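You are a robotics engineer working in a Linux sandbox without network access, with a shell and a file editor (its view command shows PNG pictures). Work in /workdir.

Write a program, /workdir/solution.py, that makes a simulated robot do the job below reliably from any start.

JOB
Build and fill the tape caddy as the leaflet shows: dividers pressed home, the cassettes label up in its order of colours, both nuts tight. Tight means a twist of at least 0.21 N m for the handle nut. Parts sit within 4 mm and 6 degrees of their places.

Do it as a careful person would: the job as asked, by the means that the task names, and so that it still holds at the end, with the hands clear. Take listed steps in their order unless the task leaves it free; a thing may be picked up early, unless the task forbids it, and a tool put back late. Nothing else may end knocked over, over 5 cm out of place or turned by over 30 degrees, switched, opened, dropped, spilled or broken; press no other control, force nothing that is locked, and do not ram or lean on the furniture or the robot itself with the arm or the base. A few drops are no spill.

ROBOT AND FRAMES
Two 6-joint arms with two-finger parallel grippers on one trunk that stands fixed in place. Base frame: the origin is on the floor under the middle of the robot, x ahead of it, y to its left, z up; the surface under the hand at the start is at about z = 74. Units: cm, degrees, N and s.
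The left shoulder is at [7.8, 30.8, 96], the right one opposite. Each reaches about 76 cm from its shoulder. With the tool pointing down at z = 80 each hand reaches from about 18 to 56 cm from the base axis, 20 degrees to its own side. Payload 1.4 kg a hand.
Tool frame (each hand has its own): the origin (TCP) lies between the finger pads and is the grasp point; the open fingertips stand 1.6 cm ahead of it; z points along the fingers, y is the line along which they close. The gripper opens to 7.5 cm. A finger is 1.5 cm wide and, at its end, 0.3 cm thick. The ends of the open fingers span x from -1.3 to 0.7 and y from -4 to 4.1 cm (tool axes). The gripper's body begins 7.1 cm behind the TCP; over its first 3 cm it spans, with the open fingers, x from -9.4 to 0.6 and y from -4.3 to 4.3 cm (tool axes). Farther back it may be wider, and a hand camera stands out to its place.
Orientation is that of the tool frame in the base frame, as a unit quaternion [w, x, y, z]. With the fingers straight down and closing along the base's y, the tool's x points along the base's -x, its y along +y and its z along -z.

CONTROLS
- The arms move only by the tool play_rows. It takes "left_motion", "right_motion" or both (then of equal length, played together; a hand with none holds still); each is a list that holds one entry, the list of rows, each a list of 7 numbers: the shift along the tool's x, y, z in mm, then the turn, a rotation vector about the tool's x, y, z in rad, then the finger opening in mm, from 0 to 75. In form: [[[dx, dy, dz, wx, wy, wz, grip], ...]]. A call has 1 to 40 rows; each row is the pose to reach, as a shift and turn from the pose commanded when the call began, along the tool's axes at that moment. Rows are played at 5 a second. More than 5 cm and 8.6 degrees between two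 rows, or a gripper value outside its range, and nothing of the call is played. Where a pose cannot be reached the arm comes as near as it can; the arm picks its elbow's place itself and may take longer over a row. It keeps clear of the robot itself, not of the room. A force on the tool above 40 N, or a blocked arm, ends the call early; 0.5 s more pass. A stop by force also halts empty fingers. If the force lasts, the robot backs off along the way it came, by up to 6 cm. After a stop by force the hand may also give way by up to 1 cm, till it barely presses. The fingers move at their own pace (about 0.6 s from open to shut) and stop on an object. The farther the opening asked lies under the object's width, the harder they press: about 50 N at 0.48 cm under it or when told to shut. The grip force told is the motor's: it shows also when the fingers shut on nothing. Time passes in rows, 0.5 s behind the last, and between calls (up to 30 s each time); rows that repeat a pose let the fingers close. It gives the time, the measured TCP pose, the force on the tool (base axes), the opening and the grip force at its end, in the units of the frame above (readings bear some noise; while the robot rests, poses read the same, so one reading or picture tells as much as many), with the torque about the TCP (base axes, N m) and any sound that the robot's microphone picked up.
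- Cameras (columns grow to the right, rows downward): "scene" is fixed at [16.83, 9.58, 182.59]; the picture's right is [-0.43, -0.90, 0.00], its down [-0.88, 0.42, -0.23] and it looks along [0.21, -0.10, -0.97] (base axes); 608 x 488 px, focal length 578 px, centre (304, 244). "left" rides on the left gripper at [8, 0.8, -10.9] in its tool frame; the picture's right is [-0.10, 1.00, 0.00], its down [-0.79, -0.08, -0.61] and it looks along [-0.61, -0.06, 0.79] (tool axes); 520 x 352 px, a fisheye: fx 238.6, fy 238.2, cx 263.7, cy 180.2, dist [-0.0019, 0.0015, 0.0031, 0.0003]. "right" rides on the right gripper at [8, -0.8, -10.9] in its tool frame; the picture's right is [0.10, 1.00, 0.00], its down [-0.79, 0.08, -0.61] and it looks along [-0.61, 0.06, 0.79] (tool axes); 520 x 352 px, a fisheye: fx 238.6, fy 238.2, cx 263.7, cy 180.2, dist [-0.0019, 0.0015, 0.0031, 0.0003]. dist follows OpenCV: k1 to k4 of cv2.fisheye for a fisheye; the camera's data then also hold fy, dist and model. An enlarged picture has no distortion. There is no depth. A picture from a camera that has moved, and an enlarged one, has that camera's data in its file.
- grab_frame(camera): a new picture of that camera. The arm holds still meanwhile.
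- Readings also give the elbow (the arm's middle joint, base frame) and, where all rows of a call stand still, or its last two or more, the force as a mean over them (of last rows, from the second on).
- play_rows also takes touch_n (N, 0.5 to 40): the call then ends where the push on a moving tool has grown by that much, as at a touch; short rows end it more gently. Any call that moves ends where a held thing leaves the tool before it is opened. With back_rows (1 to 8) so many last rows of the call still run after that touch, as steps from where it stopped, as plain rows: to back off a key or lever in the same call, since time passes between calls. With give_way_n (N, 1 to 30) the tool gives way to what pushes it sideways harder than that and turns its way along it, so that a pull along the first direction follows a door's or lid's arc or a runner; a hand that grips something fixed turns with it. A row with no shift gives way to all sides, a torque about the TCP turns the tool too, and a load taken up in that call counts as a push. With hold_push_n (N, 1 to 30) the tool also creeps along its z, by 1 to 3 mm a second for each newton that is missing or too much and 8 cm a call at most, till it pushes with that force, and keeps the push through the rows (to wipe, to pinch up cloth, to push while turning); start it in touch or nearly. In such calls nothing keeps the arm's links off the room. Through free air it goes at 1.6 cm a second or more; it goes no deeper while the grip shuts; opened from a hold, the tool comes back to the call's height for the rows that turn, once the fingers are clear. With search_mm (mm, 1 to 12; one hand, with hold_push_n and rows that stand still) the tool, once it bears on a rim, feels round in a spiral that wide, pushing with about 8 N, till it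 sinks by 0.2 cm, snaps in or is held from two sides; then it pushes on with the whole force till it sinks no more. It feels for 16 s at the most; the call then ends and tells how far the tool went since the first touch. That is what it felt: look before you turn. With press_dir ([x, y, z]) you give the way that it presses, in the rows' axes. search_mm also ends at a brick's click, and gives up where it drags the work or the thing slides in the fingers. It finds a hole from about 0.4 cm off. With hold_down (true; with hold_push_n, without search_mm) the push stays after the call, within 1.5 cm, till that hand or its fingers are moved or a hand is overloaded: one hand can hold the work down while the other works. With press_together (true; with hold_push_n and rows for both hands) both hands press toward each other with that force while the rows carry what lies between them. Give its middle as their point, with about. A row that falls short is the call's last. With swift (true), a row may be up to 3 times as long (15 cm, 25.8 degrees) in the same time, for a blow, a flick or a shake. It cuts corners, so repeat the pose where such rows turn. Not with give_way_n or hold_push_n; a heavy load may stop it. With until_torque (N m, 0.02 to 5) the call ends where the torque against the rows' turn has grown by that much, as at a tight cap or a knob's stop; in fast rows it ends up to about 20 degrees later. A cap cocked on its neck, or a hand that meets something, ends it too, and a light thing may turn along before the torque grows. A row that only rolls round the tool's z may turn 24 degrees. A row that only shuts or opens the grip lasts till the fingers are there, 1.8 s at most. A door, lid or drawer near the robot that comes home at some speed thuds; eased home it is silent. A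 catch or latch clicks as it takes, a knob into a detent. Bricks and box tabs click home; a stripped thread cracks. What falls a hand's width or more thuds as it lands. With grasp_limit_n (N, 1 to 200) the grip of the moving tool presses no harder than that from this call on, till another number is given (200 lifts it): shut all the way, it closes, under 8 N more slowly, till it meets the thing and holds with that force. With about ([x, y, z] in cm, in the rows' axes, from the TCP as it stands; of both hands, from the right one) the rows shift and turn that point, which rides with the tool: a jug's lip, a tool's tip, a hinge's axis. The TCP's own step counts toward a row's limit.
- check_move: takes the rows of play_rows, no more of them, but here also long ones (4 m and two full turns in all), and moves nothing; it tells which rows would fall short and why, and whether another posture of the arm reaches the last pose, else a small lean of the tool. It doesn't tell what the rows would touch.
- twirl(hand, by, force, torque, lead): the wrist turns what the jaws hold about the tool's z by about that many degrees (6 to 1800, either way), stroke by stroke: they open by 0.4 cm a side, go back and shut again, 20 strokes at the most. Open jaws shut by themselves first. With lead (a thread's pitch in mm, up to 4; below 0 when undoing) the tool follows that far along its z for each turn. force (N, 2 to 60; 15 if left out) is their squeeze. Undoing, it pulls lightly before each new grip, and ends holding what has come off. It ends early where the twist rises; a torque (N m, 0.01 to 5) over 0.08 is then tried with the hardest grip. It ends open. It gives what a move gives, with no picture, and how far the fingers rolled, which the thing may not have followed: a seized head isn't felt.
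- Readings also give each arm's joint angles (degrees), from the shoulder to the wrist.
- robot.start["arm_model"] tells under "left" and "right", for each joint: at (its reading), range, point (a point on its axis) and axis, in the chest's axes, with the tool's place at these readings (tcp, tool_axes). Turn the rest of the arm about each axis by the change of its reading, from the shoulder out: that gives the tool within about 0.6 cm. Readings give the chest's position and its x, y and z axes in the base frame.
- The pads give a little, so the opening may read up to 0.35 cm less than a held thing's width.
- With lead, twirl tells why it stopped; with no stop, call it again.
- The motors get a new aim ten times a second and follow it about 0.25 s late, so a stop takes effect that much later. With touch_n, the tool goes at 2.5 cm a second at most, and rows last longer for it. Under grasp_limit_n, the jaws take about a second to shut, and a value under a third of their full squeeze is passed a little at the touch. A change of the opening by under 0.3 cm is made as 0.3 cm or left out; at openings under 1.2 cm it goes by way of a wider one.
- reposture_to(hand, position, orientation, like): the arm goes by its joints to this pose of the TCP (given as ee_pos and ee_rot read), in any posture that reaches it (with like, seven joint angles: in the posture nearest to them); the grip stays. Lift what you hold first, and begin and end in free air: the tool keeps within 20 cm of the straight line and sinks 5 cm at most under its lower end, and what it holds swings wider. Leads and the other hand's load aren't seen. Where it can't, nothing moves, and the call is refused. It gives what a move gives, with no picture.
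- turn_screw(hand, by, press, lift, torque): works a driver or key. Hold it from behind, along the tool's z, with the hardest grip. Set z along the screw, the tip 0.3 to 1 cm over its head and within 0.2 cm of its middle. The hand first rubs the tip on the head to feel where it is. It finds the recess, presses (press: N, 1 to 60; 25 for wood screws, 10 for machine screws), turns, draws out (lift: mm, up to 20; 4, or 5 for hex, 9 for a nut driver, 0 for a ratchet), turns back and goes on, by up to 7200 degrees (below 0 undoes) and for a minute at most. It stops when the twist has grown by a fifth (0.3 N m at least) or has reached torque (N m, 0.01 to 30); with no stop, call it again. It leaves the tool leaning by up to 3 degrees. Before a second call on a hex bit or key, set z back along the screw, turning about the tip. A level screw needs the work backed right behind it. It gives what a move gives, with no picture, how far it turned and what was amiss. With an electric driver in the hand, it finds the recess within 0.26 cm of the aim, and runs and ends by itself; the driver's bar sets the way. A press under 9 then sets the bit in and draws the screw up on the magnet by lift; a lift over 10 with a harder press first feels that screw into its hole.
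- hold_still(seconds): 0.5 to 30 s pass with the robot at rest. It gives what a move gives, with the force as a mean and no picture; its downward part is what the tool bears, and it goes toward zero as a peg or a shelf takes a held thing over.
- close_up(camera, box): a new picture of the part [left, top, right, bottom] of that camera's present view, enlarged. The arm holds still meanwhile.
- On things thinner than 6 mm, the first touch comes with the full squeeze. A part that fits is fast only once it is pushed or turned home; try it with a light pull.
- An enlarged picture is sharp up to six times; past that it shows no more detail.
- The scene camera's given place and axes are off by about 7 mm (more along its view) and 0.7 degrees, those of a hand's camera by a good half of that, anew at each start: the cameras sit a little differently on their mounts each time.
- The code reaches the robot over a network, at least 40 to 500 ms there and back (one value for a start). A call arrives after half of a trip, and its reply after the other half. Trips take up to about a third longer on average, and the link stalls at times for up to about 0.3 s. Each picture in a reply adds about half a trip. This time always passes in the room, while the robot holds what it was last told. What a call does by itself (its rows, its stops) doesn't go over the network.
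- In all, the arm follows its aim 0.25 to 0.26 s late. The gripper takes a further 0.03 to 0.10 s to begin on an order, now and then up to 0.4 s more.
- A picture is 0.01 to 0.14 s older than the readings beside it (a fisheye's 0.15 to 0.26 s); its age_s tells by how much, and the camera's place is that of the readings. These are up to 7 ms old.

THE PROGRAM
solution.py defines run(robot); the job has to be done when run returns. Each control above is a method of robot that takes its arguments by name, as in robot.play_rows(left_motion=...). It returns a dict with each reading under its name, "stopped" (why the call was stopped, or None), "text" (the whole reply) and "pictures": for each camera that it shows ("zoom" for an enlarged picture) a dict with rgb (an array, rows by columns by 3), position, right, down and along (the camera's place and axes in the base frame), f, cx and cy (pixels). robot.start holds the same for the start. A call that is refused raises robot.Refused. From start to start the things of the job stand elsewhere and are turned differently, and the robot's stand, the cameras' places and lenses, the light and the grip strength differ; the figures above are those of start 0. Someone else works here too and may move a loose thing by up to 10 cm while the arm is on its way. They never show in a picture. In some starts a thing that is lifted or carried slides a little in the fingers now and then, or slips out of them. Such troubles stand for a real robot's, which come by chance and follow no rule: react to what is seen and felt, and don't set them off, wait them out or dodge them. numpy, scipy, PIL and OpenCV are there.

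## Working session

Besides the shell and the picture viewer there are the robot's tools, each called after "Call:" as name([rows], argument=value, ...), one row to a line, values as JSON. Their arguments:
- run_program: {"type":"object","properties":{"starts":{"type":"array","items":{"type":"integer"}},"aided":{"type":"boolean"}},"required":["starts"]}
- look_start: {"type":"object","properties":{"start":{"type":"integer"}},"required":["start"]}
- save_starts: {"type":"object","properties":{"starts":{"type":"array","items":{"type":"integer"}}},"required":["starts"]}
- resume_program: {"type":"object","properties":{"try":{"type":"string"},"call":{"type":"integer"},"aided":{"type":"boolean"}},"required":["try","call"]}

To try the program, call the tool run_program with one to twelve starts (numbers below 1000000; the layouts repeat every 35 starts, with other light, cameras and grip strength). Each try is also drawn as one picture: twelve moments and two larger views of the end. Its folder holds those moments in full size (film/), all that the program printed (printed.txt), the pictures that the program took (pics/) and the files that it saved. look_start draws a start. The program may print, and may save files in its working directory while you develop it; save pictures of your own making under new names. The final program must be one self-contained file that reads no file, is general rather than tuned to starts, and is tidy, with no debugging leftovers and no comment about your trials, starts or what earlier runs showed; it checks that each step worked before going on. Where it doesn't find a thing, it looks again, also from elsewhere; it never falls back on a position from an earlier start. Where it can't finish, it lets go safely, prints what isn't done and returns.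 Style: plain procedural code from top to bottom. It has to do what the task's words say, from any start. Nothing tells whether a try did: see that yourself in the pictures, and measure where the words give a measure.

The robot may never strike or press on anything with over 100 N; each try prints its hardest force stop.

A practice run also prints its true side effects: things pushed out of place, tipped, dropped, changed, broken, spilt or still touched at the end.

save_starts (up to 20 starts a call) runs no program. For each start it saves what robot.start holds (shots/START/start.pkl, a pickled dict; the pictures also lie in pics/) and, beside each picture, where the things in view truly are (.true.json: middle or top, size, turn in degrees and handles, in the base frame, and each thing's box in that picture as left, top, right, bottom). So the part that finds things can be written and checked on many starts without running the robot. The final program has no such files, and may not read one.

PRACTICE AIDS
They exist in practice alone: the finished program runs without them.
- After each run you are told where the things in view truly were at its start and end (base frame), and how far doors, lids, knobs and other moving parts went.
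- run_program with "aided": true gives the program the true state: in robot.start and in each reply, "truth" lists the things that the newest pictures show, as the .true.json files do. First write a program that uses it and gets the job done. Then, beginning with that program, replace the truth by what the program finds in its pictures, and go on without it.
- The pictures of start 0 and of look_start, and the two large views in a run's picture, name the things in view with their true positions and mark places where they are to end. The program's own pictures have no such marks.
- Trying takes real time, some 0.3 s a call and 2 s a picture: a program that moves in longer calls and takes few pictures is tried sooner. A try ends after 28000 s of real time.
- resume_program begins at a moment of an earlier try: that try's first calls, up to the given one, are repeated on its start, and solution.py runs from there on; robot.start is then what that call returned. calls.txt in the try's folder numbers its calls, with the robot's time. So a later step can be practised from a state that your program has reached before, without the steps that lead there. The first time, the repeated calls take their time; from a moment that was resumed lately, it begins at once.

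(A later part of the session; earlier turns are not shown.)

```bash
cd /workdir && cat runs/015_start0/log.txt | cut -c1-220
```

```text
[39 68s 1] track right divider 5 share 1 89 surprise 4.07 [ 0.27  0.29  0.31  0.06 -0.46  0.27] 
[39 68s 1] holes divider 5 1 0.58 [0.7  0.64]
[39 68s 3] PLAN divider 5 7.11 [('right', np.float64(3.8), [30.0, -39.0, 74.7]), ('right', np.float64(6.0), [30.0, 13.5, 75.9]), ('left', np.float64(1.4), [46.1, 10.2, 77.9])]
[43 85s 3] track right divider 5 share 1 28 surprise 1.38 [ 0.02 -0.08 -0.17  0.12  0.26 -0.01] 
[43 85s 3] track right base share 0.865 89 surprise 0.632 [-0.03 -0.06  0.01 -0.01 -0.02  0.16] 
[43 85s 3] track right handle share 0.933 30 surprise 0.348 [-0.01 -0.   -0.01 -0.06 -0.05  0.01] 
[43 85s 3] track right bottle share 0.923 26 surprise 0.369 [-0.01  0.01  0.   -0.01 -0.09 -0.02] 
[43 85s 3] track right upright 1 share 0.91 67 surprise 2.41 [ 0.01 -0.02 -0.    0.03 -0.11  0.22] 
[43 85s 3] track right upright 2 share 0.97 66 surprise 4.47 [-0.02 -0.02  0.03  0.06 -0.05  0.07] 
[43 85s 4] track right divider 2 share 1 15 surprise 1.65 [-0.04  0.01 -0.02  0.12  0.04 -0.09] 
[43 85s 4] track right divider 6 share 1 28 surprise 0.0984 [ 0.   -0.    0.    0.09 -0.   -0.01] 
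[45 88s 4] track right divider 5 share 1 74 surprise 0.149 [ 0.02 -0.   -0.03  0.02  0.04 -0.01] 
[45 88s 4] settle 0.101 [-0.78  0.48  0.93] lead [-0.28  0.55  0.76]
[53 99s 4] track right divider 5 share 0.891 129 surprise 0.893 [ 0.   -0.05 -0.01  0.14  0.05 -0.02] 
[53 99s 4] settle 0.0954 [ 0.84  0.38 -0.53] lead [-0.23  0.47  0.85]
[54 101s 4] gripped divider 5 3.74 3.8
[56 103s 4] track right divider 5 share 1 105 surprise 1.98 [ 0.01 -0.04 -0.04  0.45 -0.01  0.81] 
[58 111s 4] track right divider 5 share 1 105 surprise 0.191 [ 0.02  0.    0.    0.05 -0.02  0.3 ] 
[59 112s 4] settle 0.0916 [ 0.28 -0.79  0.66] lead [0.89 0.74 0.83]
[60 114s 4] put 0.478 0.0601
[61 115s 4] put 0.171 0.0101
[62 117s 4] put -0.0124 0.0702
[63 118s 4] put -0.051 0.27
[66 122s 4] track right divider 5 share 1 86 surprise 1.98 [-0.08 -0.1  -0.02 -0.01 -0.08  0.13] 
[66 122s 5] PLAN divider 5 4.45 [('right', np.float64(6.0), [30.0, 13.5, 75.9]), ('left', np.float64(1.4), [46.0, 10.2, 77.9])]
[68 128s 5] track right divider 5 share 1 20 surprise 0.269 [-0.02  0.05 -0.01  0.12  0.01  0.04] 
[68 128s 5] track right divider 3 share 1 22 surprise 3.88 [ 0.01  0.17 -0.11 -0.03  0.15 -0.  ] 
[68 128s 5] track right divider 4 share 0.958 24 surprise 2.38 [-0.05  0.08 -0.02  0.23  0.09 -0.15] 
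[68 128s 5] track right divider 6 share 1 30 surprise 0.821 [ 0.    0.01 -0.03 -0.08 -0.03 -0.03] 
[70 130s 5] track right divider 5 share 1 72 surprise 1.21 [ 0.02  0.12  0.04  0.08 -0.06  0.14] 
[70 130s 5] settle 0.233 [-2.07  0.81 -0.56] lead [-1.67  0.05 -0.56]
[71 132s 5] settle 0.146 [-1.39 -0.3  -0.12] lead [-2.48 -0.38 -0.47]
[74 134s 5] track right divider 5 share 1 98 surprise 0.25 [-0.    0.03 -0.01 -0.02  0.01  0.05] 
[74 134s 5] settle 0.1 [-0.16  0.9   0.01] lead [-1.53  0.62 -0.72]
[75 136s 5] gripped divider 5 5.94 6
[76 138s 5] play_rows ODD {'right hand out of reach, approached as far as the arm can': "row 5 (row 5: the arm would meet the robot's body; short by 0.7 cm and 0.0 degrees)"}
[77 138s 5] track right divider 5 share 1 75 surprise 1.13 [-0.04  0.   -0.08 -0.06  0.35  0.04] 
[80 150s 5] track right divider 5 share 1 75 surprise 0.0228 [-0.    0.    0.   -0.04  0.02  0.01] 
[81 152s 6] settle 0.136 [ 0.23  1.26 -0.18] lead [-1.55 -1.04  3.01]
[82 153s 6] put 0.353 0.0204
[83 154s 6] put 0.206 0.121
[84 156s 6] put 0.183 0.341
[87 160s 6] track right divider 5 share 0.966 89 surprise 2.26 [ 0.09  0.08  0.11  0.05 -0.29  0.43] 
[87 160s 6] PLAN divider 5 1.8 [('left', np.float64(1.4), [46.0, 10.2, 77.9])]
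[90 170s 6] track left divider 5 share 1 25 surprise 1.66 [ 0.16  0.06 -0.   -0.16 -0.08 -0.03] 
[90 170s 6] track left base share 0.918 146 surprise 2.45 [ 0.13  0.    0.03 -0.02 -0.21 -0.02] 
[90 170s 6] track left handle share 0.966 59 surprise 0.761 [-0.01 -0.02  0.    0.01  0.02 -0.03] 
[90 170s 6] track left nut 1 share 0.909 22 surprise 29.7 [-0.    0.39 -0.04 -0.01 -0.   -0.  ] WIDE
[90 170s 6] track left orange share 0.985 65 surprise 1.05 [ 0.06  0.01 -0.02 -0.05 -0.59  0.27] 
[90 170s 6] track left blue share 0.853 68 surprise 1.15 [ 0.05  0.04 -0.03 -0.06 -0.67 -0.04] 
[92 172s 6] track left divider 5 share 1 63 surprise 8.16 [ 0.08 -0.1  -0.05 -0.37  0.01  0.27] 
[92 172s 6] settle 0.206 [-1.95 -0.32  1.96] lead [-1.13  0.46  1.72]
[93 173s 6] settle 0.123 [-1.    0.6  -0.61] lead [-1.44  1.05  0.84]
[97 178s 6] track left divider 5 share 0.817 153 surprise 5.54 [-0.08 -0.05 -0.09 -0.33  0.12 -0.13] 
[97 178s 6] settle 0.0514 [0.19 0.4  0.85] lead [0.2  0.65 0.62]
[98 180s 6] gripped divider 5 1.3 1.4
[100 182s 6] track left divider 5 share 0.872 109 surprise 0.731 [ 0.02  0.01 -0.02 -0.43  0.1   0.16] 
[102 186s 7] track left divider 5 share 0.679 109 surprise 0.529 [ 0.   -0.01 -0.01 -0.16 -0.1   0.18] 
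[103 186s 7] track left base share 0.894 311 surprise 4.24 [-0.12  0.11 -0.07 -0.    0.1   0.2 ] 
[103 186s 7] track left divider 5 share 0.75 36 surprise 0.476 [-0.    0.   -0.    0.23  0.04  0.02] 
[104 186s 7] track left base share 0.885 192 surprise 3.95 [-0.02  0.01  0.03  0.01 -0.04 -0.05] 
[104 186s 7] track left divider 5 share 0.785 65 surprise 9.29 [ 0.02  0.08  0.12  1.04  0.24 -0.05] WIDE
[104 186s 7] sighted left doubt 0.072 [-0.15  0.32  4.74  1.09  0.14 -0.27]
[104 186s 7] settle 0.406 [-3.6  -1.56  2.39] lead [-1.53 -0.29  1.01]
[105 188s 7] settle 0.119 [-0.73 -0.09 -2.92] lead [-2.07 -0.28 -1.98]
[107 190s 7] track left base share 0.894 320 surprise 4.15 [ 0.03 -0.05 -0.06 -0.08  0.07 -0.11] 
[107 190s 7] track left divider 5 share 0.784 37 surprise 454 [-0.03 -0.17 -0.1   6.1   0.67 -0.04] WIDE
[108 190s 7] track left base share 0.839 143 surprise 1.54 [-0.    0.01  0.01 -0.01 -0.02 -0.05] 
[108 190s 7] track left divider 5 share 0.688 64 surprise 1.09 [ 0.01  0.05  0.04 -0.8  -0.03 -0.18] 
[108 190s 7] sighted left doubt 0.066 [-0.08 -0.25  1.91  5.08  0.74 -0.17]
[109 190s 7] track scene base share 0.844 179 surprise 0.797 [-0.    0.01  0.01 -0.01  0.01 -0.03] 
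[109 190s 7] sighted scene doubt 0.066 [-0.08 -0.25  1.91  5.08  0.74 -0.17]
[111 197s 8] track right base share 0.865 274 surprise 3.91 [ 0.13  0.05  0.01 -0.01 -0.02 -0.23] 
[111 197s 8] track right divider 5 share 0.786 14 surprise 6.04 [ 0.01  0.04 -0.05 -3.56 -0.16  0.04] 
[112 197s 8] track right base share 0.725 193 surprise 1.85 [-0.01  0.01  0.    0.07  0.   -0.06] 
[112 197s 8] track right divider 5 share 0.644 59 surprise 4.12 [ 0.    0.03 -0.01 -1.4  -0.13  0.05] 
[112 197s 8] sighted right doubt 0.028 [-0.07 -0.18  1.83  0.18  0.51 -0.07]
[112 197s 8] settle 0.234 [ 1.72 -0.88  4.35] lead [ 0.18 -0.6   1.47]
[113 199s 8] settle 0.125 [-0.97  0.29 -2.15] lead [-0.95 -0.18 -1.9 ]
[114 200s 8] settle 0.0616 [0.5  0.31 0.17] lead [-0.44  0.04 -1.16]
[115 201s 8] sink 1.05 0.0899 [2.0, -1.0, 0.8] [ 0.32  0.   10.53 -0.28  0.07  0.17]
[116 203s 8] sink 0.712 0.2 [-1.4, -0.2, -0.2] [-0.33  0.49  7.12 -0.28  0.3   0.17]
[117 204s 8] sink 0.421 0.36 [-0.2, -1.3, 0.9] [-0.54  0.48  4.21 -0.28  0.3   0.17]
[118 205s 8] sink 0.0296 0.419 [0.9, -1.0, 4.8] [-0.48  0.56  0.3  -0.28  0.3   0.28]
[119 207s 8] sink 0.000798 0.719 [-0.9, 0.8, 6.6] [-0.6   0.83  0.01 -0.05  0.19  0.17]
[120 208s 8] play_rows ODD {'heard': 'snap'}
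[120 208s 8] press -0.201 0.703 [2.9, -1.1, 10.8] snap
[124 214s 8] track left base share 0.884 301 surprise 10.4 [-0.01 -0.19  0.16 -0.15 -0.03 -0.01] 
[124 214s 8] track left divider 5 share 0.75 36 surprise 1.24 [ 0.01  0.02  0.04 -0.24  0.22  0.34] 
[125 214s 8] track left base share 0.917 204 surprise 4.88 [-0.01  0.    0.05  0.07 -0.    0.01] 
[125 214s 8] track left divider 5 share 0.8 55 surprise 1.76 [ 0.    0.    0.05 -0.3   0.11  0.26] 
[125 214s 8] sighted left doubt 0.030 [ 0.    0.02 -0.   -0.45  0.31  0.48]
[126 214s 8] track scene base share 0.852 189 surprise 0.211 [-0.    0.   -0.   -0.    0.01 -0.03] 
[126 214s 8] sighted scene doubt 0.030 [ 0.    0.02 -0.   -0.45  0.31  0.48]
[127 214s 8] track right base share 0.885 260 surprise 0.563 [ 0.02 -0.01  0.   -0.   -0.   -0.04] 
[127 214s 8] track right divider 5 share 0.75 20 surprise 0.278 [ 0.01 -0.01 -0.02  0.03 -0.06 -0.02] 
[128 214s 8] track right base share 0.849 186 surprise 1.15 [-0.01  0.01  0.    0.05  0.01 -0.02] 
[128 214s 8] track right divider 5 share 0.618 76 surprise 0.631 [ 0.01 -0.01 -0.   -0.05 -0.12 -0.  ] 
[128 214s 8] sighted right doubt 0.024 [ 0.01  0.   -0.02 -0.51  0.18  0.47]
[128 214s 8] FITTED divider 5 [ 0.07  0.03 -0.19 -0.51  0.18  0.47]
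[128 214s 8] INSTALL divider 5 True
[128 214s 8] checkpoint 
[128 214s 11] PLAN divider 6 6.69 [('right', np.float64(6.0), [30.0, -34.5, 74.7]), ('right', np.float64(6.0), [30.0, 12.0, 75.9]), ('left', np.float64(1.4), [46.0, 6.9, 77.9])]
[130 222s 11] track right divider 6 share 1 25 surprise 1.88 [ 0.01 -0.07 -0.09  0.12  0.08 -0.1 ] 
[130 222s 11] track right handle share 1 24 surprise 0.136 [-0.   -0.   -0.01 -0.    0.    0.02] 
[130 222s 11] track right bottle share 0.967 30 surprise 0.638 [ 0.02 -0.   -0.03  0.08 -0.08  0.01] 
[130 222s 11] track right upright 1 share 0.929 56 surprise 0.452 [-0.02  0.   -0.02 -0.06 -0.02  0.08] 
[130 222s 11] track right upright 2 share 1 12 surprise 0.125 [-0.    0.    0.    0.    0.02  0.01] 
[130 222s 11] track right divider 4 share 0.958 24 surprise 1.45 [ 0.    0.01  0.04  0.01  0.02 -0.06] 
[132 224s 12] track right divider 6 share 0.899 99 surprise 0.77 [ 0.   -0.04  0.04 -0.01 -0.04 -0.09] 
[132 224s 12] settle 0.176 [-0.6  -1.33  1.5 ] lead [-0.54 -1.24  1.67]
[133 226s 12] settle 0.157 [-1.47 -0.36 -0.17] lead [-1.85 -1.19  1.15]
[137 230s 12] track right divider 6 share 0.836 140 surprise 1.06 [ 0.04 -0.    0.03  0.   -0.04 -0.01] 
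[137 230s 12] settle 0.194 [ 0.51 -1.85  0.73] lead [ 0.12 -1.81  1.9 ]
[138 232s 12] settle 0.139 [ 0.33 -1.25 -0.81] lead [ 0.3  -2.56  0.95]
[139 233s 12] settle 0.0518 [ 0.13 -0.38 -0.7 ] lead [ 0.34 -2.59  0.47]
[140 234s 12] gripped divider 6 5.94 6
[142 236s 12] track right divider 6 share 0.99 99 surprise 4.27 [-0.01  0.01  0.17 -0.02 -1.39 -0.  ] 
[145 246s 12] track right divider 6 share 0.939 99 surprise 0.162 [ 0.02 -0.    0.02 -0.03 -0.1   0.02] 
[146 248s 12] settle 0.176 [ 0.64 -1.59  0.87] lead [-1.77 -2.51  2.28]
[147 249s 12] put 0.415 -0.0215
[148 251s 12] put 0.163 -0.0231
[149 252s 12] put -0.00825 0.0554
[150 253s 12] put -0.158 0.154
[151 255s 12] put -0.343 0.212
[152 256s 12] play_rows ODD {'stopped': 'stopped in row 1 (right hand): the force on the tool passed its limit at 54 N (the readings are from after the stop); the commanded pose is now the measured one', 'stops so far': 
[153 258s 12] play_rows ODD {'stops so far': '1, the hardest at 54 N'}
[154 258s 12] track right divider 6 share 1 99 surprise 3.85 [-0.03  0.28  0.04 -0.03 -0.    0.2 ] 
[154 258s 13] PLAN divider 6 4.18 [('right', np.float64(6.0), [30.0, 12.0, 75.9]), ('left', np.float64(1.4), [46.0, 6.9, 77.9])]
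[155 262s 13] play_rows ODD {'stops so far': '1, the hardest at 54 N'}
[156 262s 13] track right divider 6 share 0.933 30 surprise 1.38 [-0.01 -0.02  0.08  0.27 -0.05 -0.03] 
[156 262s 13] track right bottle share 0.882 17 surprise 0.412 [ 0.03  0.03  0.02  0.05 -0.06  0.03] 
[156 262s 13] track right upright 1 share 1 43 surprise 0.581 [ 0.01  0.01  0.02  0.04 -0.06  0.05] 
[156 262s 13] track right divider 3 share 1 18 surprise 0.157 [ 0.01  0.01 -0.   -0.03  0.02  0.03] 
[156 262s 13] track right divider 4 share 1 12 surprise 1.11 [-0.04  0.01  0.01 -0.02  0.09  0.01] 
[157 264s 13] play_rows ODD {'stops so far': '1, the hardest at 54 N'}
[158 264s 13] track right divider 6 share 1 72 surprise 0.286 [-0.    0.03 -0.02  0.02  0.01  0.04] 
[158 264s 13] settle 0.173 [-1.62 -0.06 -1.39] lead [-1.2   0.07 -1.31]
[159 266s 13] play_rows ODD {'stops so far': '1, the hardest at 54 N'}
[159 266s 13] settle 0.054 [-0.05 -0.34 -0.91] lead [-0.79 -0.18 -1.8 ]
[160 267s 13] play_rows ODD {'stops so far': '1, the hardest at 54 N'}
[161 269s 13] play_rows ODD {'stops so far': '1, the hardest at 54 N'}
[162 270s 13] play_rows ODD {'stops so far': '1, the hardest at 54 N'}
[163 270s 13] track right divider 6 share 1 98 surprise 0.0455 [-0.    0.01  0.   -0.    0.    0.02] 
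[163 270s 13] settle 0.038 [-0.32  0.19 -0.13] lead [-0.84  0.54 -1.09]
[164 272s 13] play_rows ODD {'stops so far': '1, the hardest at 54 N'}
[164 272s 13] gripped divider 6 5.94 6
[165 274s 13] play_rows ODD {'stops so far': '1, the hardest at 54 N'}
[166 274s 14] track right divider 6 share 1 69 surprise 1.21 [-0.04  0.01 -0.08  0.1   0.33 -0.01] 
[167 281s 14] play_rows ODD {'stops so far': '1, the hardest at 54 N'}
[168 284s 14] play_rows ODD {'stops so far': '1, the hardest at 54 N'}
[169 284s 14] track right divider 6 share 1 69 surprise 0.0268 [-0.01  0.    0.   -0.02 -0.04 -0.02] 
[170 286s 14] play_rows ODD {'stops so far': '1, the hardest at 54 N'}
[170 286s 14] settle 0.0347 [-0.24  0.19  0.11] lead [-3.5  -0.54 -2.61]
[171 287s 14] play_rows ODD {'stops so far': '1, the hardest at 54 N'}
[171 287s 14] put 0.27 -0.0916
[172 288s 14] play_rows ODD {'stops so far': '1, the hardest at 54 N'}
[172 288s 14] put 0.0874 -0.0231
[173 290s 14] play_rows ODD {'stops so far': '1, the hardest at 54 N'}
[173 290s 14] put 0.0195 0.155
[174 291s 14] play_rows ODD {'stops so far': '1, the hardest at 54 N'}
[174 291s 14] put 0.0103 0.394
[175 293s 14] play_rows ODD {'stops so far': '1, the hardest at 54 N'}
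[176 295s 14] play_rows ODD {'stops so far': '1, the hardest at 54 N'}
[177 295s 14] track right divider 6 share 0.989 94 surprise 5.79 [ 0.18  0.19  0.08 -0.04 -0.14  0.11] 
[177 295s 15] PLAN divider 6 1.52 [('left', np.float64(1.4), [46.0, 6.9, 77.9])]
[178 302s 15] play_rows ODD {'stops so far': '1, the hardest at 54 N'}
[179 305s 15] play_rows ODD {'stops so far': '1, the hardest at 54 N'}
[180 305s 15] track left divider 6 share 0.964 28 surprise 1.07 [-0.04 -0.07  0.04 -0.21  0.01 -0.24] 
[180 305s 15] track left base share 0.871 132 surprise 3.11 [ 0.04 -0.12  0.01 -0.06 -0.04 -0.16] 
[180 305s 15] track left handle share 0.983 58 surprise 0.227 [ 0.   -0.01  0.   -0.01  0.01 -0.02] 
[180 305s 15] track left divider 5 share 0.571 28 surprise 0.431 [ 0.    0.    0.01  0.14 -0.09  0.03] 
[180 305s 15] track left nut 1 share 0.909 22 surprise 0.684 [-0.03  0.03  0.01  0.    0.01  0.01] 
[180 305s 15] track left orange share 0.946 37 surprise 0.293 [-0.   -0.01 -0.01 -0.06  0.03  0.04] 
[180 305s 15] track left blue share 0.959 73 surprise 0.439 [ 0.   -0.01 -0.    0.02 -0.05  0.12] 
[181 308s 15] play_rows ODD {'stops so far': '1, the hardest at 54 N'}
[182 308s 15] track left divider 6 share 0.964 111 surprise 3.81 [-0.05  0.02 -0.07 -0.12  0.06  0.06] 
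[182 308s 15] settle 0.0836 [0.27 0.65 1.48] lead [-0.15  0.36  0.74]
[183 309s 15] play_rows ODD {'stops so far': '1, the hardest at 54 N'}
[184 311s 15] play_rows ODD {'stops so far': '1, the hardest at 54 N'}
[185 312s 15] play_rows ODD {'stops so far': '1, the hardest at 54 N'}
< truncated lines 182-183 >
... 16] settle 0.138 [-0.41 -1.31  0.04] lead [ 0.21 -0.12  0.96]
[187 314s 16] play_rows ODD {'stops so far': '1, the hardest at 54 N'}
[187 314s 16] settle 0.119 [-0.15 -1.15 -0.72] lead [ 0.13 -0.84  0.2 ]
[188 315s 16] play_rows ODD {'stops so far': '1, the hardest at 54 N'}
[188 315s 16] gripped divider 6 1.32 1.4
[189 317s 16] play_rows ODD {'stops so far': '1, the hardest at 54 N'}
[190 317s 16] track left divider 6 share 1 55 surprise 1.37 [ 0.02 -0.07  0.01 -0.8   0.22 -0.08] 
[191 321s 16] play_rows ODD {'stops so far': '1, the hardest at 54 N'}
[192 321s 16] track left divider 6 share 0.902 51 surprise 0.405 [ 0.    0.01  0.01  0.02  0.13 -0.12] WIDE
[193 321s 16] track left base share 0.81 368 surprise 3.06 [-0.02  0.03 -0.1  -0.03  0.04  0.07] 
[193 321s 16] track left divider 6 share 0.733 15 surprise 0.155 [-0.01  0.    0.01 -0.04  0.03 -0.02] 
[194 321s 16] track left base share 0.745 110 surprise 3.23 [-0.02  0.    0.03 -0.03 -0.01 -0.02] 
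[194 321s 16] track left divider 6 share 0.951 41 surprise 0.385 [ 0.    0.01  0.02 -0.02 -0.06  0.05] 
[194 321s 16] sighted left doubt 0.072 [ 0.02  0.03  4.67 -0.39  0.4  -0.3 ]
[194 321s 16] settle 0.0641 [-0.17  0.02  1.71] lead [0.14 0.56 0.47]
[195 324s 16] play_rows ODD {'stops so far': '1, the hardest at 54 N'}
[196 324s 16] track left base share 0.831 332 surprise 20.6 [ 0.11 -0.07 -0.03 -0.03 -0.05 -0.14] 
[196 324s 16] track left divider 6 share 0.643 14 surprise 0.0856 [-0.    0.    0.   -0.02  0.    0.02] 
[197 324s 16] track left base share 0.68 50 surprise 1.78 [ 0.01  0.01  0.01  0.01  0.03 -0.01] 
[197 324s 16] track left divider 6 share 0.875 40 surprise 0.125 [ 0.    0.01  0.01  0.04  0.01 -0.04] 
[197 324s 16] sighted left doubt 0.066 [ 0.07  0.23  1.66 -0.01  0.16  0.05]
[198 324s 16] track scene base share 0.82 128 surprise 0.496 [ 0.    0.    0.01 -0.01  0.01 -0.02] 
[198 324s 16] sighted scene doubt 0.066 [ 0.07  0.23  1.66 -0.01  0.16  0.05]
[199 331s 16] play_rows ODD {'stops so far': '1, the hardest at 54 N'}
[200 333s 16] play_rows ODD {'stops so far': '1, the hardest at 54 N'}
[201 333s 17] track right base share 0.905 241 surprise 1.41 [-0.09 -0.08  0.02 -0.05  0.08  0.04] 
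[201 333s 17] track right divider 6 share 0.308 13 surprise 0.0573 [-0.01 -0.   -0.01 -0.01 -0.01 -0.03] 
[202 333s 17] track right base share 0.796 221 surprise 3.86 [ 0.01 -0.01  0.03  0.07 -0.07  0.05] 
[202 333s 17] track right divider 6 share 0.351 37 surprise 0.652 [-0.02 -0.    0.03 -0.06 -0.11  0.28] 
[202 333s 17] sighted right doubt 0.070 [ 0.09  0.22  1.65 -0.08  0.27  0.08]
[202 333s 17] settle 0.247 [-2.2   0.78  2.45] lead [-0.56  0.87  1.4 ]
[203 335s 17] play_rows ODD {'stops so far': '1, the hardest at 54 N'}
[203 335s 17] settle 0.0997 [-0.23 -0.86  0.61] lead [-0.22 -0.16  1.53]
[204 336s 17] play_rows ODD {'stops so far': '1, the hardest at 54 N'}
[204 336s 17] settle 0.0696 [ 0.51 -0.29 -0.66] lead [ 0.42 -0.32  0.87]
[205 338s 17] play_rows ODD {'stops so far': '1, the hardest at 54 N'}
[205 338s 17] sink 1.1 0.22 [-0.2, 0.3, 3.4] [-0.21  0.43 10.99  0.05 -0.18  0.18]
[206 339s 17] play_rows ODD {'stops so far': '1, the hardest at 54 N'}
[206 339s 17] sink 0.968 0.54 [2.0, -0.7, 10.2] [-0.42  0.62  9.68  0.04 -0.18  0.18]
[206 339s 17] BLOCKED divider 6 0.968
[207 341s 17] play_rows ODD {'stops so far': '1, the hardest at 54 N'}
[208 341s 17] track left base share 0.789 342 surprise 0.749 [-0.02 -0.01  0.03 -0.04  0.03  0.  ] 
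[208 341s 17] track left divider 6 share 0.571 14 surprise 0.0127 [-0.    0.   -0.   -0.06 -0.02  0.01] 
[209 341s 17] track left base share 0.7 50 surprise 2.52 [-0.01  0.01  0.02  0.   -0.   -0.  ] 
[209 341s 17] track left divider 6 share 0.9 40 surprise 0.177 [ 0.    0.01  0.03 -0.02 -0.01 -0.01] 
[209 341s 17] sighted left doubt 0.062 [-0.06  0.03  1.64  0.13 -0.34  0.18]
[210 341s 17] track scene base share 0.806 129 surprise 0.738 [ 0.03  0.    0.   -0.   -0.   -0.05] 
[210 341s 17] sighted scene doubt 0.062 [-0.06  0.04  1.64  0.1  -0.32  0.19]
[211 341s 17] track right base share 0.897 242 surprise 0.551 [-0.02 -0.   -0.01  0.01  0.01 -0.  ] 
[211 341s 17] track right divider 6 share 0.231 13 surprise 0.575 [-0.   -0.03 -0.06  0.09 -0.01 -0.01] 
[212 341s 17] track right base share 0.749 223 surprise 1.97 [ 0.01 -0.01  0.01  0.03 -0.05  0.04] 
[212 341s 18] track right divider 6 share 0.278 36 surprise 0.792 [-0.02 -0.02 -0.01 -0.1  -0.11  0.2 ] 
[212 341s 18] sighted right doubt 0.062 [-0.06  0.04  1.64  0.11 -0.33  0.19]
[212 341s 18] settle 0.101 [-0.4  -0.44  2.36] lead [-0.37 -0.31 -2.  ]
[213 344s 18] play_rows ODD {'stops so far': '1, the hardest at 54 N'}
[213 344s 18] settle 0.103 [-0.69 -0.35  1.86] lead [-0.75 -0.69 -0.7 ]
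[214 346s 18] play_rows ODD {'stops so far': '1, the hardest at 54 N'}
[214 346s 18] settle 0.13 [-0.97  0.66 -0.  ] lead [-1.3   0.02 -1.16]
[215 347s 18] play_rows ODD {'stops so far': '1, the hardest at 54 N'}
[215 347s 18] settle 0.0907 [-0.88  0.1  -0.  ] lead [-1.87 -0.03 -1.1 ]
[216 348s 18] play_rows ODD {'stops so far': '1, the hardest at 54 N'}
[216 348s 18] settle 0.0475 [ 0.24 -0.29  0.89] lead [-1.46 -0.25 -0.25]
[217 349s 18] play_rows ODD {'stops so far': '1, the hardest at 54 N'}
[217 349s 18] sink 1.31 0.26 [-0.5, 0.0, 0.8] [-0.43 -1.14 13.09 -0.28  0.13 -0.02]
[218 350s 18] play_rows ODD {'stops so far': '1, the hardest at 54 N'}
[218 350s 18] sink 1.02 0.43 [-1.4, 0.1, 6.0] [-0.51 -0.68 10.2  -0.06  0.02 -0.03]
[219 352s 18] play_rows ODD {'stops so far': '1, the hardest at 54 N'}
[219 352s 18] sink 0.892 0.75 [3.2, -0.6, 11.9] [-0.13  0.05  8.92 -0.05  0.24 -0.03]
[219 352s 18] BLOCKED divider 6 0.892
[220 354s 18] play_rows ODD {'stops so far': '1, the hardest at 54 N'}
[221 354s 18] track left base share 0.772 355 surprise 0.893 [-0.09  0.01 -0.01 -0.08  0.05  0.08] 
[221 354s 18] track left divider 6 share 0.571 14 surprise 0.0881 [ 0.   -0.01 -0.02 -0.34  0.01  0.01] 
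[222 354s 18] track left base share 0.7 50 surprise 1.5 [-0.    0.01  0.01  0.   -0.   -0.  ] 
[222 354s 18] track left divider 6 share 0.868 38 surprise 0.348 [ 0.    0.01  0.05 -0.38 -0.05 -0.07] 
[222 354s 18] sighted left doubt 0.061 [-0.25 -0.16  1.73 -0.95  0.36 -0.13]
[223 354s 18] track scene base share 0.809 131 surprise 2.58 [ 0.06 -0.04 -0.   -0.01  0.   -0.08] 
[223 354s 18] sighted scene doubt 0.061 [-0.25 -0.16  1.73 -0.94  0.38 -0.13]
[224 354s 18] track right base share 0.901 243 surprise 0.304 [-0.01 -0.   -0.01  0.02  0.    0.  ] 
[225 354s 18] track right base share 0.766 222 surprise 1.79 [ 0.   -0.01  0.01  0.02 -0.03  0.04] 
[225 354s 18] track right divider 6 share 0.286 35 surprise 0.784 [-0.04 -0.02 -0.03  0.05 -0.04  0.04] 
[225 354s 18] sighted right doubt 0.061 [-0.25 -0.16  1.73 -0.93  0.38 -0.13]
[225 354s 18] settle 0.348 [ 1.91 -2.61  3.27] lead [ 0.2  -1.63 -0.96]
[226 357s 18] play_rows ODD {'stops so far': '1, the hardest at 54 N'}
[226 357s 18] settle 0.118 [0.82 0.59 1.75] lead [ 1.18 -1.14  0.8 ]
[227 358s 18] play_rows ODD {'stops so far': '1, the hardest at 54 N'}
[227 358s 18] settle 0.06 [-0.46  0.29  0.81] lead [ 0.59 -0.99  1.15]
[228 360s 18] play_rows ODD {'stops so far': '1, the hardest at 54 N'}
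[228 360s 18] sink 1.23 0.19 [-1.2, 0.2, 0.4] [-0.22  0.51 12.27 -0.2   0.01 -0.13]
[229 361s 18] play_rows ODD {'stops so far': '1, the hardest at 54 N'}
[229 361s 18] sink 1.01 0.43 [1.2, -0.2, 8.7] [-0.39  0.55 10.12 -0.08  0.01 -0.02]
[230 362s 18] play_rows ODD {'stops so far': '1, the hardest at 54 N'}
[230 362s 18] sink 0.875 0.74 [0.4, -0.4, 12.9] [-0.29  1.48  8.75 -0.08  0.23 -0.02]
[230 362s 18] BLOCKED divider 6 0.875
[231 364s 18] play_rows ODD {'stops so far': '1, the hardest at 54 N'}
[232 364s 19] track left base share 0.812 340 surprise 0.693 [ 0.03 -0.08  0.01 -0.06  0.02 -0.1 ] 
[232 364s 19] track left divider 6 share 0.643 14 surprise 0.0744 [ 0.   -0.   -0.02 -0.28 -0.    0.  ] 
[233 364s 19] track left base share 0.702 47 surprise 3.46 [-0.01  0.02  0.02  0.02  0.   -0.  ] 
[233 364s 19] track left divider 6 share 0.85 40 surprise 0.316 [ 0.    0.01  0.06 -0.44 -0.01 -0.06] 
[233 364s 19] sighted left doubt 0.058 [ 0.11  0.22  1.59 -0.51  0.08  0.11]
[234 364s 19] track scene base share 0.841 126 surprise 0.902 [-0.02  0.04 -0.01  0.   -0.01  0.08] 
[234 364s 19] sighted scene doubt 0.058 [ 0.11  0.22  1.59 -0.53  0.07  0.1 ]
[235 364s 19] track right base share 0.898 244 surprise 0.549 [-0.02  0.01 -0.01  0.01  0.   -0.01] 
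[235 364s 19] track right divider 6 share 0.333 12 surprise 1.57 [-0.01 -0.05 -0.12  0.2  -0.02 -0.02] 
[236 364s 19] track right base share 0.787 221 surprise 1.67 [ 0.   -0.01  0.01  0.02 -0.03  0.04] 
[236 364s 19] track right divider 6 share 0.333 36 surprise 1.56 [-0.01 -0.04 -0.07  0.03 -0.13  0.28] 
[236 364s 19] sighted right doubt 0.058 [ 0.11  0.22  1.59 -0.53  0.07  0.1 ]
[236 364s 19] settle 0.242 [-2.01  1.1   1.88] lead [-1.36 -0.51 -1.9 ]
[237 368s 19] play_rows ODD {'stops so far': '1, the hardest at 54 N'}
[237 368s 19] settle 0.136 [ 0.88 -0.3   3.03] lead [ 0.23 -1.07  0.75]
[238 369s 19] play_rows ODD {'stops so far': '1, the hardest at 54 N'}
[238 369s 19] settle 0.0583 [-0.29  0.06  1.49] lead [-0.15 -0.93  1.44]
[239 370s 19] play_rows ODD {'stops so far': '1, the hardest at 54 N'}
[239 370s 19] sink 1.17 0.0701 [-0.5, 0.5, 1.1] [ 0.28  1.29 11.67  0.02 -0.15 -0.3 ]
[240 372s 19] play_rows ODD {'stops so far': '1, the hardest at 54 N'}
[240 372s 19] sink 1.06 0.41 [-3.1, 1.2, 5.2] [ 0.62  1.   10.57  0.02 -0.16 -0.19]
[241 373s 19] play_rows ODD {'stops so far': '1, the hardest at 54 N'}
[241 373s 19] sink 0.923 0.73 [0.4, 0.3, 12.4] [ 1.03  1.23  9.23  0.13 -0.16 -0.19]
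[241 373s 19] BLOCKED divider 6 0.923
[242 375s 19] play_rows ODD {'stops so far': '1, the hardest at 54 N'}
[242 375s 20] PLAN divider 6 0.876 [('left', np.float64(1.4), [46.0, 6.8, 77.9])]
[243 376s 20] play_rows ODD {'stops so far': '1, the hardest at 54 N'}
[244 376s 20] track left divider 6 share 0.904 52 surprise 0.269 [ 0.01  0.04  0.02  0.13 -0.06 -0.03] 
[245 376s 20] track left base share 0.764 360 surprise 1.28 [ 0.07 -0.1   0.   -0.09  0.02 -0.03] 
[245 376s 20] track left divider 6 share 0.929 14 surprise 60.5 [ 0.    0.06 -0.3   3.67  0.03 -0.02] WIDE
[246 376s 20] track left base share 0.71 93 surprise 2.48 [-0.01  0.01  0.02 -0.01 -0.   -0.01] 
[246 376s 20] track left divider 6 share 0.775 40 surprise 0.0374 [ 0.   -0.01 -0.01 -0.04  0.01  0.03] 
[246 376s 20] sighted left doubt 0.062 [-0.03  0.07  3.91  3.55 -0.04  0.14]
[246 376s 20] settle 0.302 [-1.86 -0.23 -5.83] lead [-0.45 -1.04 -2.72]
[247 379s 20] play_rows ODD {'stops so far': '1, the hardest at 54 N'}
[247 379s 20] settle 0.112 [-0.54 -0.55  2.53] lead [-1.   -1.33 -1.27]
[248 381s 20] play_rows ODD {'stops so far': '1, the hardest at 54 N'}
[249 381s 20] track left base share 0.879 315 surprise 2.51 [-0.02 -0.04 -0.09 -0.1   0.05 -0.05] 
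[249 381s 20] track left divider 6 share 0.765 17 surprise 0.0421 [-0.   -0.   -0.    0.02  0.04  0.02] 
[250 381s 20] track left base share 0.655 58 surprise 1.65 [-0.    0.01  0.01  0.   -0.01 -0.01] 
[250 381s 20] track left divider 6 share 0.7 40 surprise 0.0301 [ 0.    0.    0.01 -0.05  0.01 -0.02] 
[250 381s 21] sighted left doubt 0.057 [ 0.01  0.2   1.99 -0.14  0.1  -0.03]
[251 381s 21] track scene base share 0.819 127 surprise 4.4 [-0.07  0.04 -0.   -0.   -0.    0.05] 
[251 381s 21] sighted scene doubt 0.057 [ 0.    0.2   1.99 -0.15  0.08 -0.02]
[252 384s 21] play_rows ODD {'stops so far': '1, the hardest at 54 N'}
[253 384s 21] track right base share 0.857 217 surprise 1.07 [ 0.04 -0.01  0.02 -0.01  0.01 -0.04] 
[253 384s 21] track right divider 6 share 0.667 9 surprise 2.51e+03 [ 0.   -1.12  1.26 -1.49 -0.03  0.24] WIDE
[254 384s 21] track right base share 0.711 180 surprise 1.83 [-0.   -0.01  0.02  0.02  0.01  0.06] 
[254 384s 21] sighted right doubt 0.133 [ 0.02 -0.94  3.22 -1.69 -0.02  0.13]
[254 384s 21] settle 1.15 [ 9.99  0.15 18.25] lead [-1.   -0.78  1.96]
[255 387s 21] play_rows ODD {'stops so far': '1, the hardest at 54 N'}
[255 387s 21] settle 0.394 [3.24 0.78 6.01] lead [2.96 0.12 7.12]
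[256 388s 21] play_rows ODD {'stops so far': '1, the hardest at 54 N'}
[256 388s 21] settle 0.306 [2.62 0.41 4.62] lead [ 5.81  0.51 11.44]
[257 389s 21] play_rows ODD {'stops so far': '1, the hardest at 54 N'}
[257 389s 21] settle 0.194 [1.14 1.18 3.21] lead [ 7.28  1.62 14.46]
[258 390s 21] play_rows ODD {'stops so far': '1, the hardest at 54 N'}
[258 390s 21] settle 0.106 [-0.12  0.71  2.53] lead [ 7.1   2.06 16.1 ]
[259 392s 21] play_rows ODD {'stops so far': '1, the hardest at 54 N'}
[259 392s 21] settle 0.112 [0.02 0.93 1.54] lead [ 7.36  2.87 17.07]
[260 393s 21] play_rows ODD {'stops so far': '1, the hardest at 54 N'}
[260 393s 21] settle 0.1 [-0.54  0.73  0.46] lead [ 6.99  3.39 17.21]
[261 394s 21] play_rows ODD {'stops so far': '1, the hardest at 54 N'}
[261 394s 21] sink 1.15 0.17 [6.0, 2.7, 30.1] [ 1.16  0.43 11.46  0.37 -0.26 -0.29]
[262 396s 21] play_rows ODD {'stops so far': '1, the hardest at 54 N'}
[262 396s 21] sink 0.912 0.38 [5.6, 1.4, 33.7] [ 1.56  1.02  9.12  0.26 -0.26 -0.29]
[263 397s 21] play_rows ODD {'stops so far': '1, the hardest at 54 N'}
[263 397s 21] sink 0.574 0.51 [3.4, 3.5, 34.8] [ 1.68  1.16  5.74  0.49 -0.26 -0.3 ]
[264 398s 21] play_rows ODD {'stops so far': '1, the hardest at 54 N'}
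[264 398s 21] press 0.394 2.36 [4.5, 3.8, 34.9] None
[265 400s 21] play_rows ODD {'stops so far': '1, the hardest at 54 N'}
[266 402s 21] play_rows ODD {'stops so far': '1, the hardest at 54 N'}
[267 404s 21] play_rows ODD {'stops so far': '1, the hardest at 54 N'}
[268 404s 21] track left base share 0.908 292 surprise 1.34 [ 0.   -0.09 -0.05 -0.16  0.03  0.01] 
[268 404s 21] track left divider 6 share 0.654 26 surprise 1.18 [-0.    0.05 -0.   -0.24  0.06  0.21] 
[269 404s 21] track left base share 0.714 35 surprise 0.695 [-0.    0.01  0.01  0.01 -0.   -0.05] 
[269 404s 21] track left divider 6 share 0.385 78 surprise 1.83 [-0.02  0.02  0.01 -0.08 -0.11  0.11] 
[269 404s 21] sighted left doubt 0.044 [ 0.02  0.03  0.09 -0.41 -0.11  0.31]
[270 404s 21] track scene base share 0.802 86 surprise 0.352 [-0.01  0.   -0.   -0.01 -0.01 -0.01] 
[270 404s 21] sighted scene doubt 0.044 [ 0.02  0.03  0.09 -0.41 -0.11  0.31]
[271 404s 21] track right base share 0.92 199 surprise 0.456 [ 0.02 -0.01 -0.    0.01 -0.01  0.  ] 
[271 404s 21] track right divider 6 share 0.105 19 surprise 0.0454 [ 0.   -0.    0.01 -0.02 -0.02 -0.  ] 
[272 404s 22] track right base share 0.785 186 surprise 1.09 [-0.01  0.   -0.01  0.03 -0.02  0.01] 
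[272 404s 22] track right divider 6 share 0.0323 62 surprise 0.0343 [ 0.    0.    0.01 -0.01  0.01  0.  ] 
[272 404s 22] sighted right doubt 0.044 [ 0.02  0.03  0.09 -0.41 -0.11  0.31]
[272 404s 22] FITTED divider 6 [ 0.18  0.25  0.91 -0.41 -0.11  0.31]
[272 404s 22] INSTALL divider 6 True
[272 404s 22] checkpoint 
```

```bash
cd /workdir && cat mont.py; ls runs/015_start0/ | tr '\n' ' '; cd runs/015_start0; python ../../mont.py ../../v/m.jpg 4 0.75 o0132.jpg o0145.jpg o0154.jpg o0177.jpg o0182.jpg o0190.jpg o0196.jpg o0197.jpg o0201.jpg o0202.jpg o0107.jpg o0112.jpg; sed -n 145,156p calls.txt | cut -c1-300; grep -n holes ../014_start0/log.txt
```

```text
import sys
from PIL import Image
def mont(files,out,cols=2,scale=1.0):
    ims=[Image.open(f).convert('RGB') for f in files]
    ims=[i.resize((int(i.width*scale),int(i.height*scale)),Image.LANCZOS) for i in ims]
    w=max(i.width for i in ims);h=max(i.height for i in ims)
    rows=(len(ims)+cols-1)//cols
    m=Image.new('RGB',(w*cols,h*rows))
    for k,i in enumerate(ims): m.paste(i,((k%cols)*w,(k//cols)*h))
    m.save(out)
if __name__=='__main__':
    mont(sys.argv[4:],sys.argv[1],int(sys.argv[2]),float(sys.argv[3]))
calls.txt film film.png log.txt o0039.jpg o0043.jpg o0045.jpg o0053.jpg o0056.jpg o0058.jpg o0066.jpg o0068.jpg o0070.jpg o0074.jpg o0077.jpg o0080.jpg o0087.jpg o0090.jpg o0092.jpg o0097.jpg o0100.jpg o0102.jpg o0103.jpg o0104.jpg o0107.jpg o0108.jpg o0109.jpg o0111.jpg o0112.jpg o0124.jpg o0125.jpg o0126.jpg o0127.jpg o0128.jpg o0130.jpg o0132.jpg o0137.jpg o0142.jpg o0145.jpg o0154.jpg o0156.jpg o0158.jpg o0163.jpg o0166.jpg o0169.jpg o0177.jpg o0180.jpg o0182.jpg o0186.jpg o0190.jpg o0192.jpg o0193.jpg o0194.jpg o0196.jpg o0197.jpg o0198.jpg o0201.jpg o0202.jpg o0208.jpg o0209.jpg o0210.jpg o0211.jpg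 o0212.jpg o0221.jpg o0222.jpg o0223.jpg o0224.jpg o0225.jpg o0232.jpg o0233.jpg o0234.jpg o0235.jpg o0236.jpg o0244.jpg o0245.jpg o0246.jpg o0249.jpg o0250.jpg o0251.jpg o0253.jpg o0254.jpg o0268.jpg o0269.jpg o0270.jpg o0271.jpg o0272.jpg pics printed.txt solution.py state0128.pkl state0272.pkl 145 246.4 s close_up
146 248.0 s play_rows
147 249.4 s play_rows
148 250.7 s play_rows
149 252.1 s play_rows
150 253.4 s play_rows
151 254.8 s play_rows
152 255.7 s play_rows
153 257.7 s play_rows
154 257.9 s close_up
155 262.1 s play_rows
156 262.4 s grab_frame
19:[9 6s 3] holes upright 1 1 0.895 [1.06 1.07]
23:[10 6s 4] holes upright 2 1 0.918 [1.01 0.95]
30:[12 6s 5] holes divider 2 1 0.392 [1.03 1.  ]
37:[14 6s 6] holes divider 4 1 0.377 [1.01 1.01]
44:[16 6s 7] holes divider 6 -1 0.303 [1.17 1.2 ]
```

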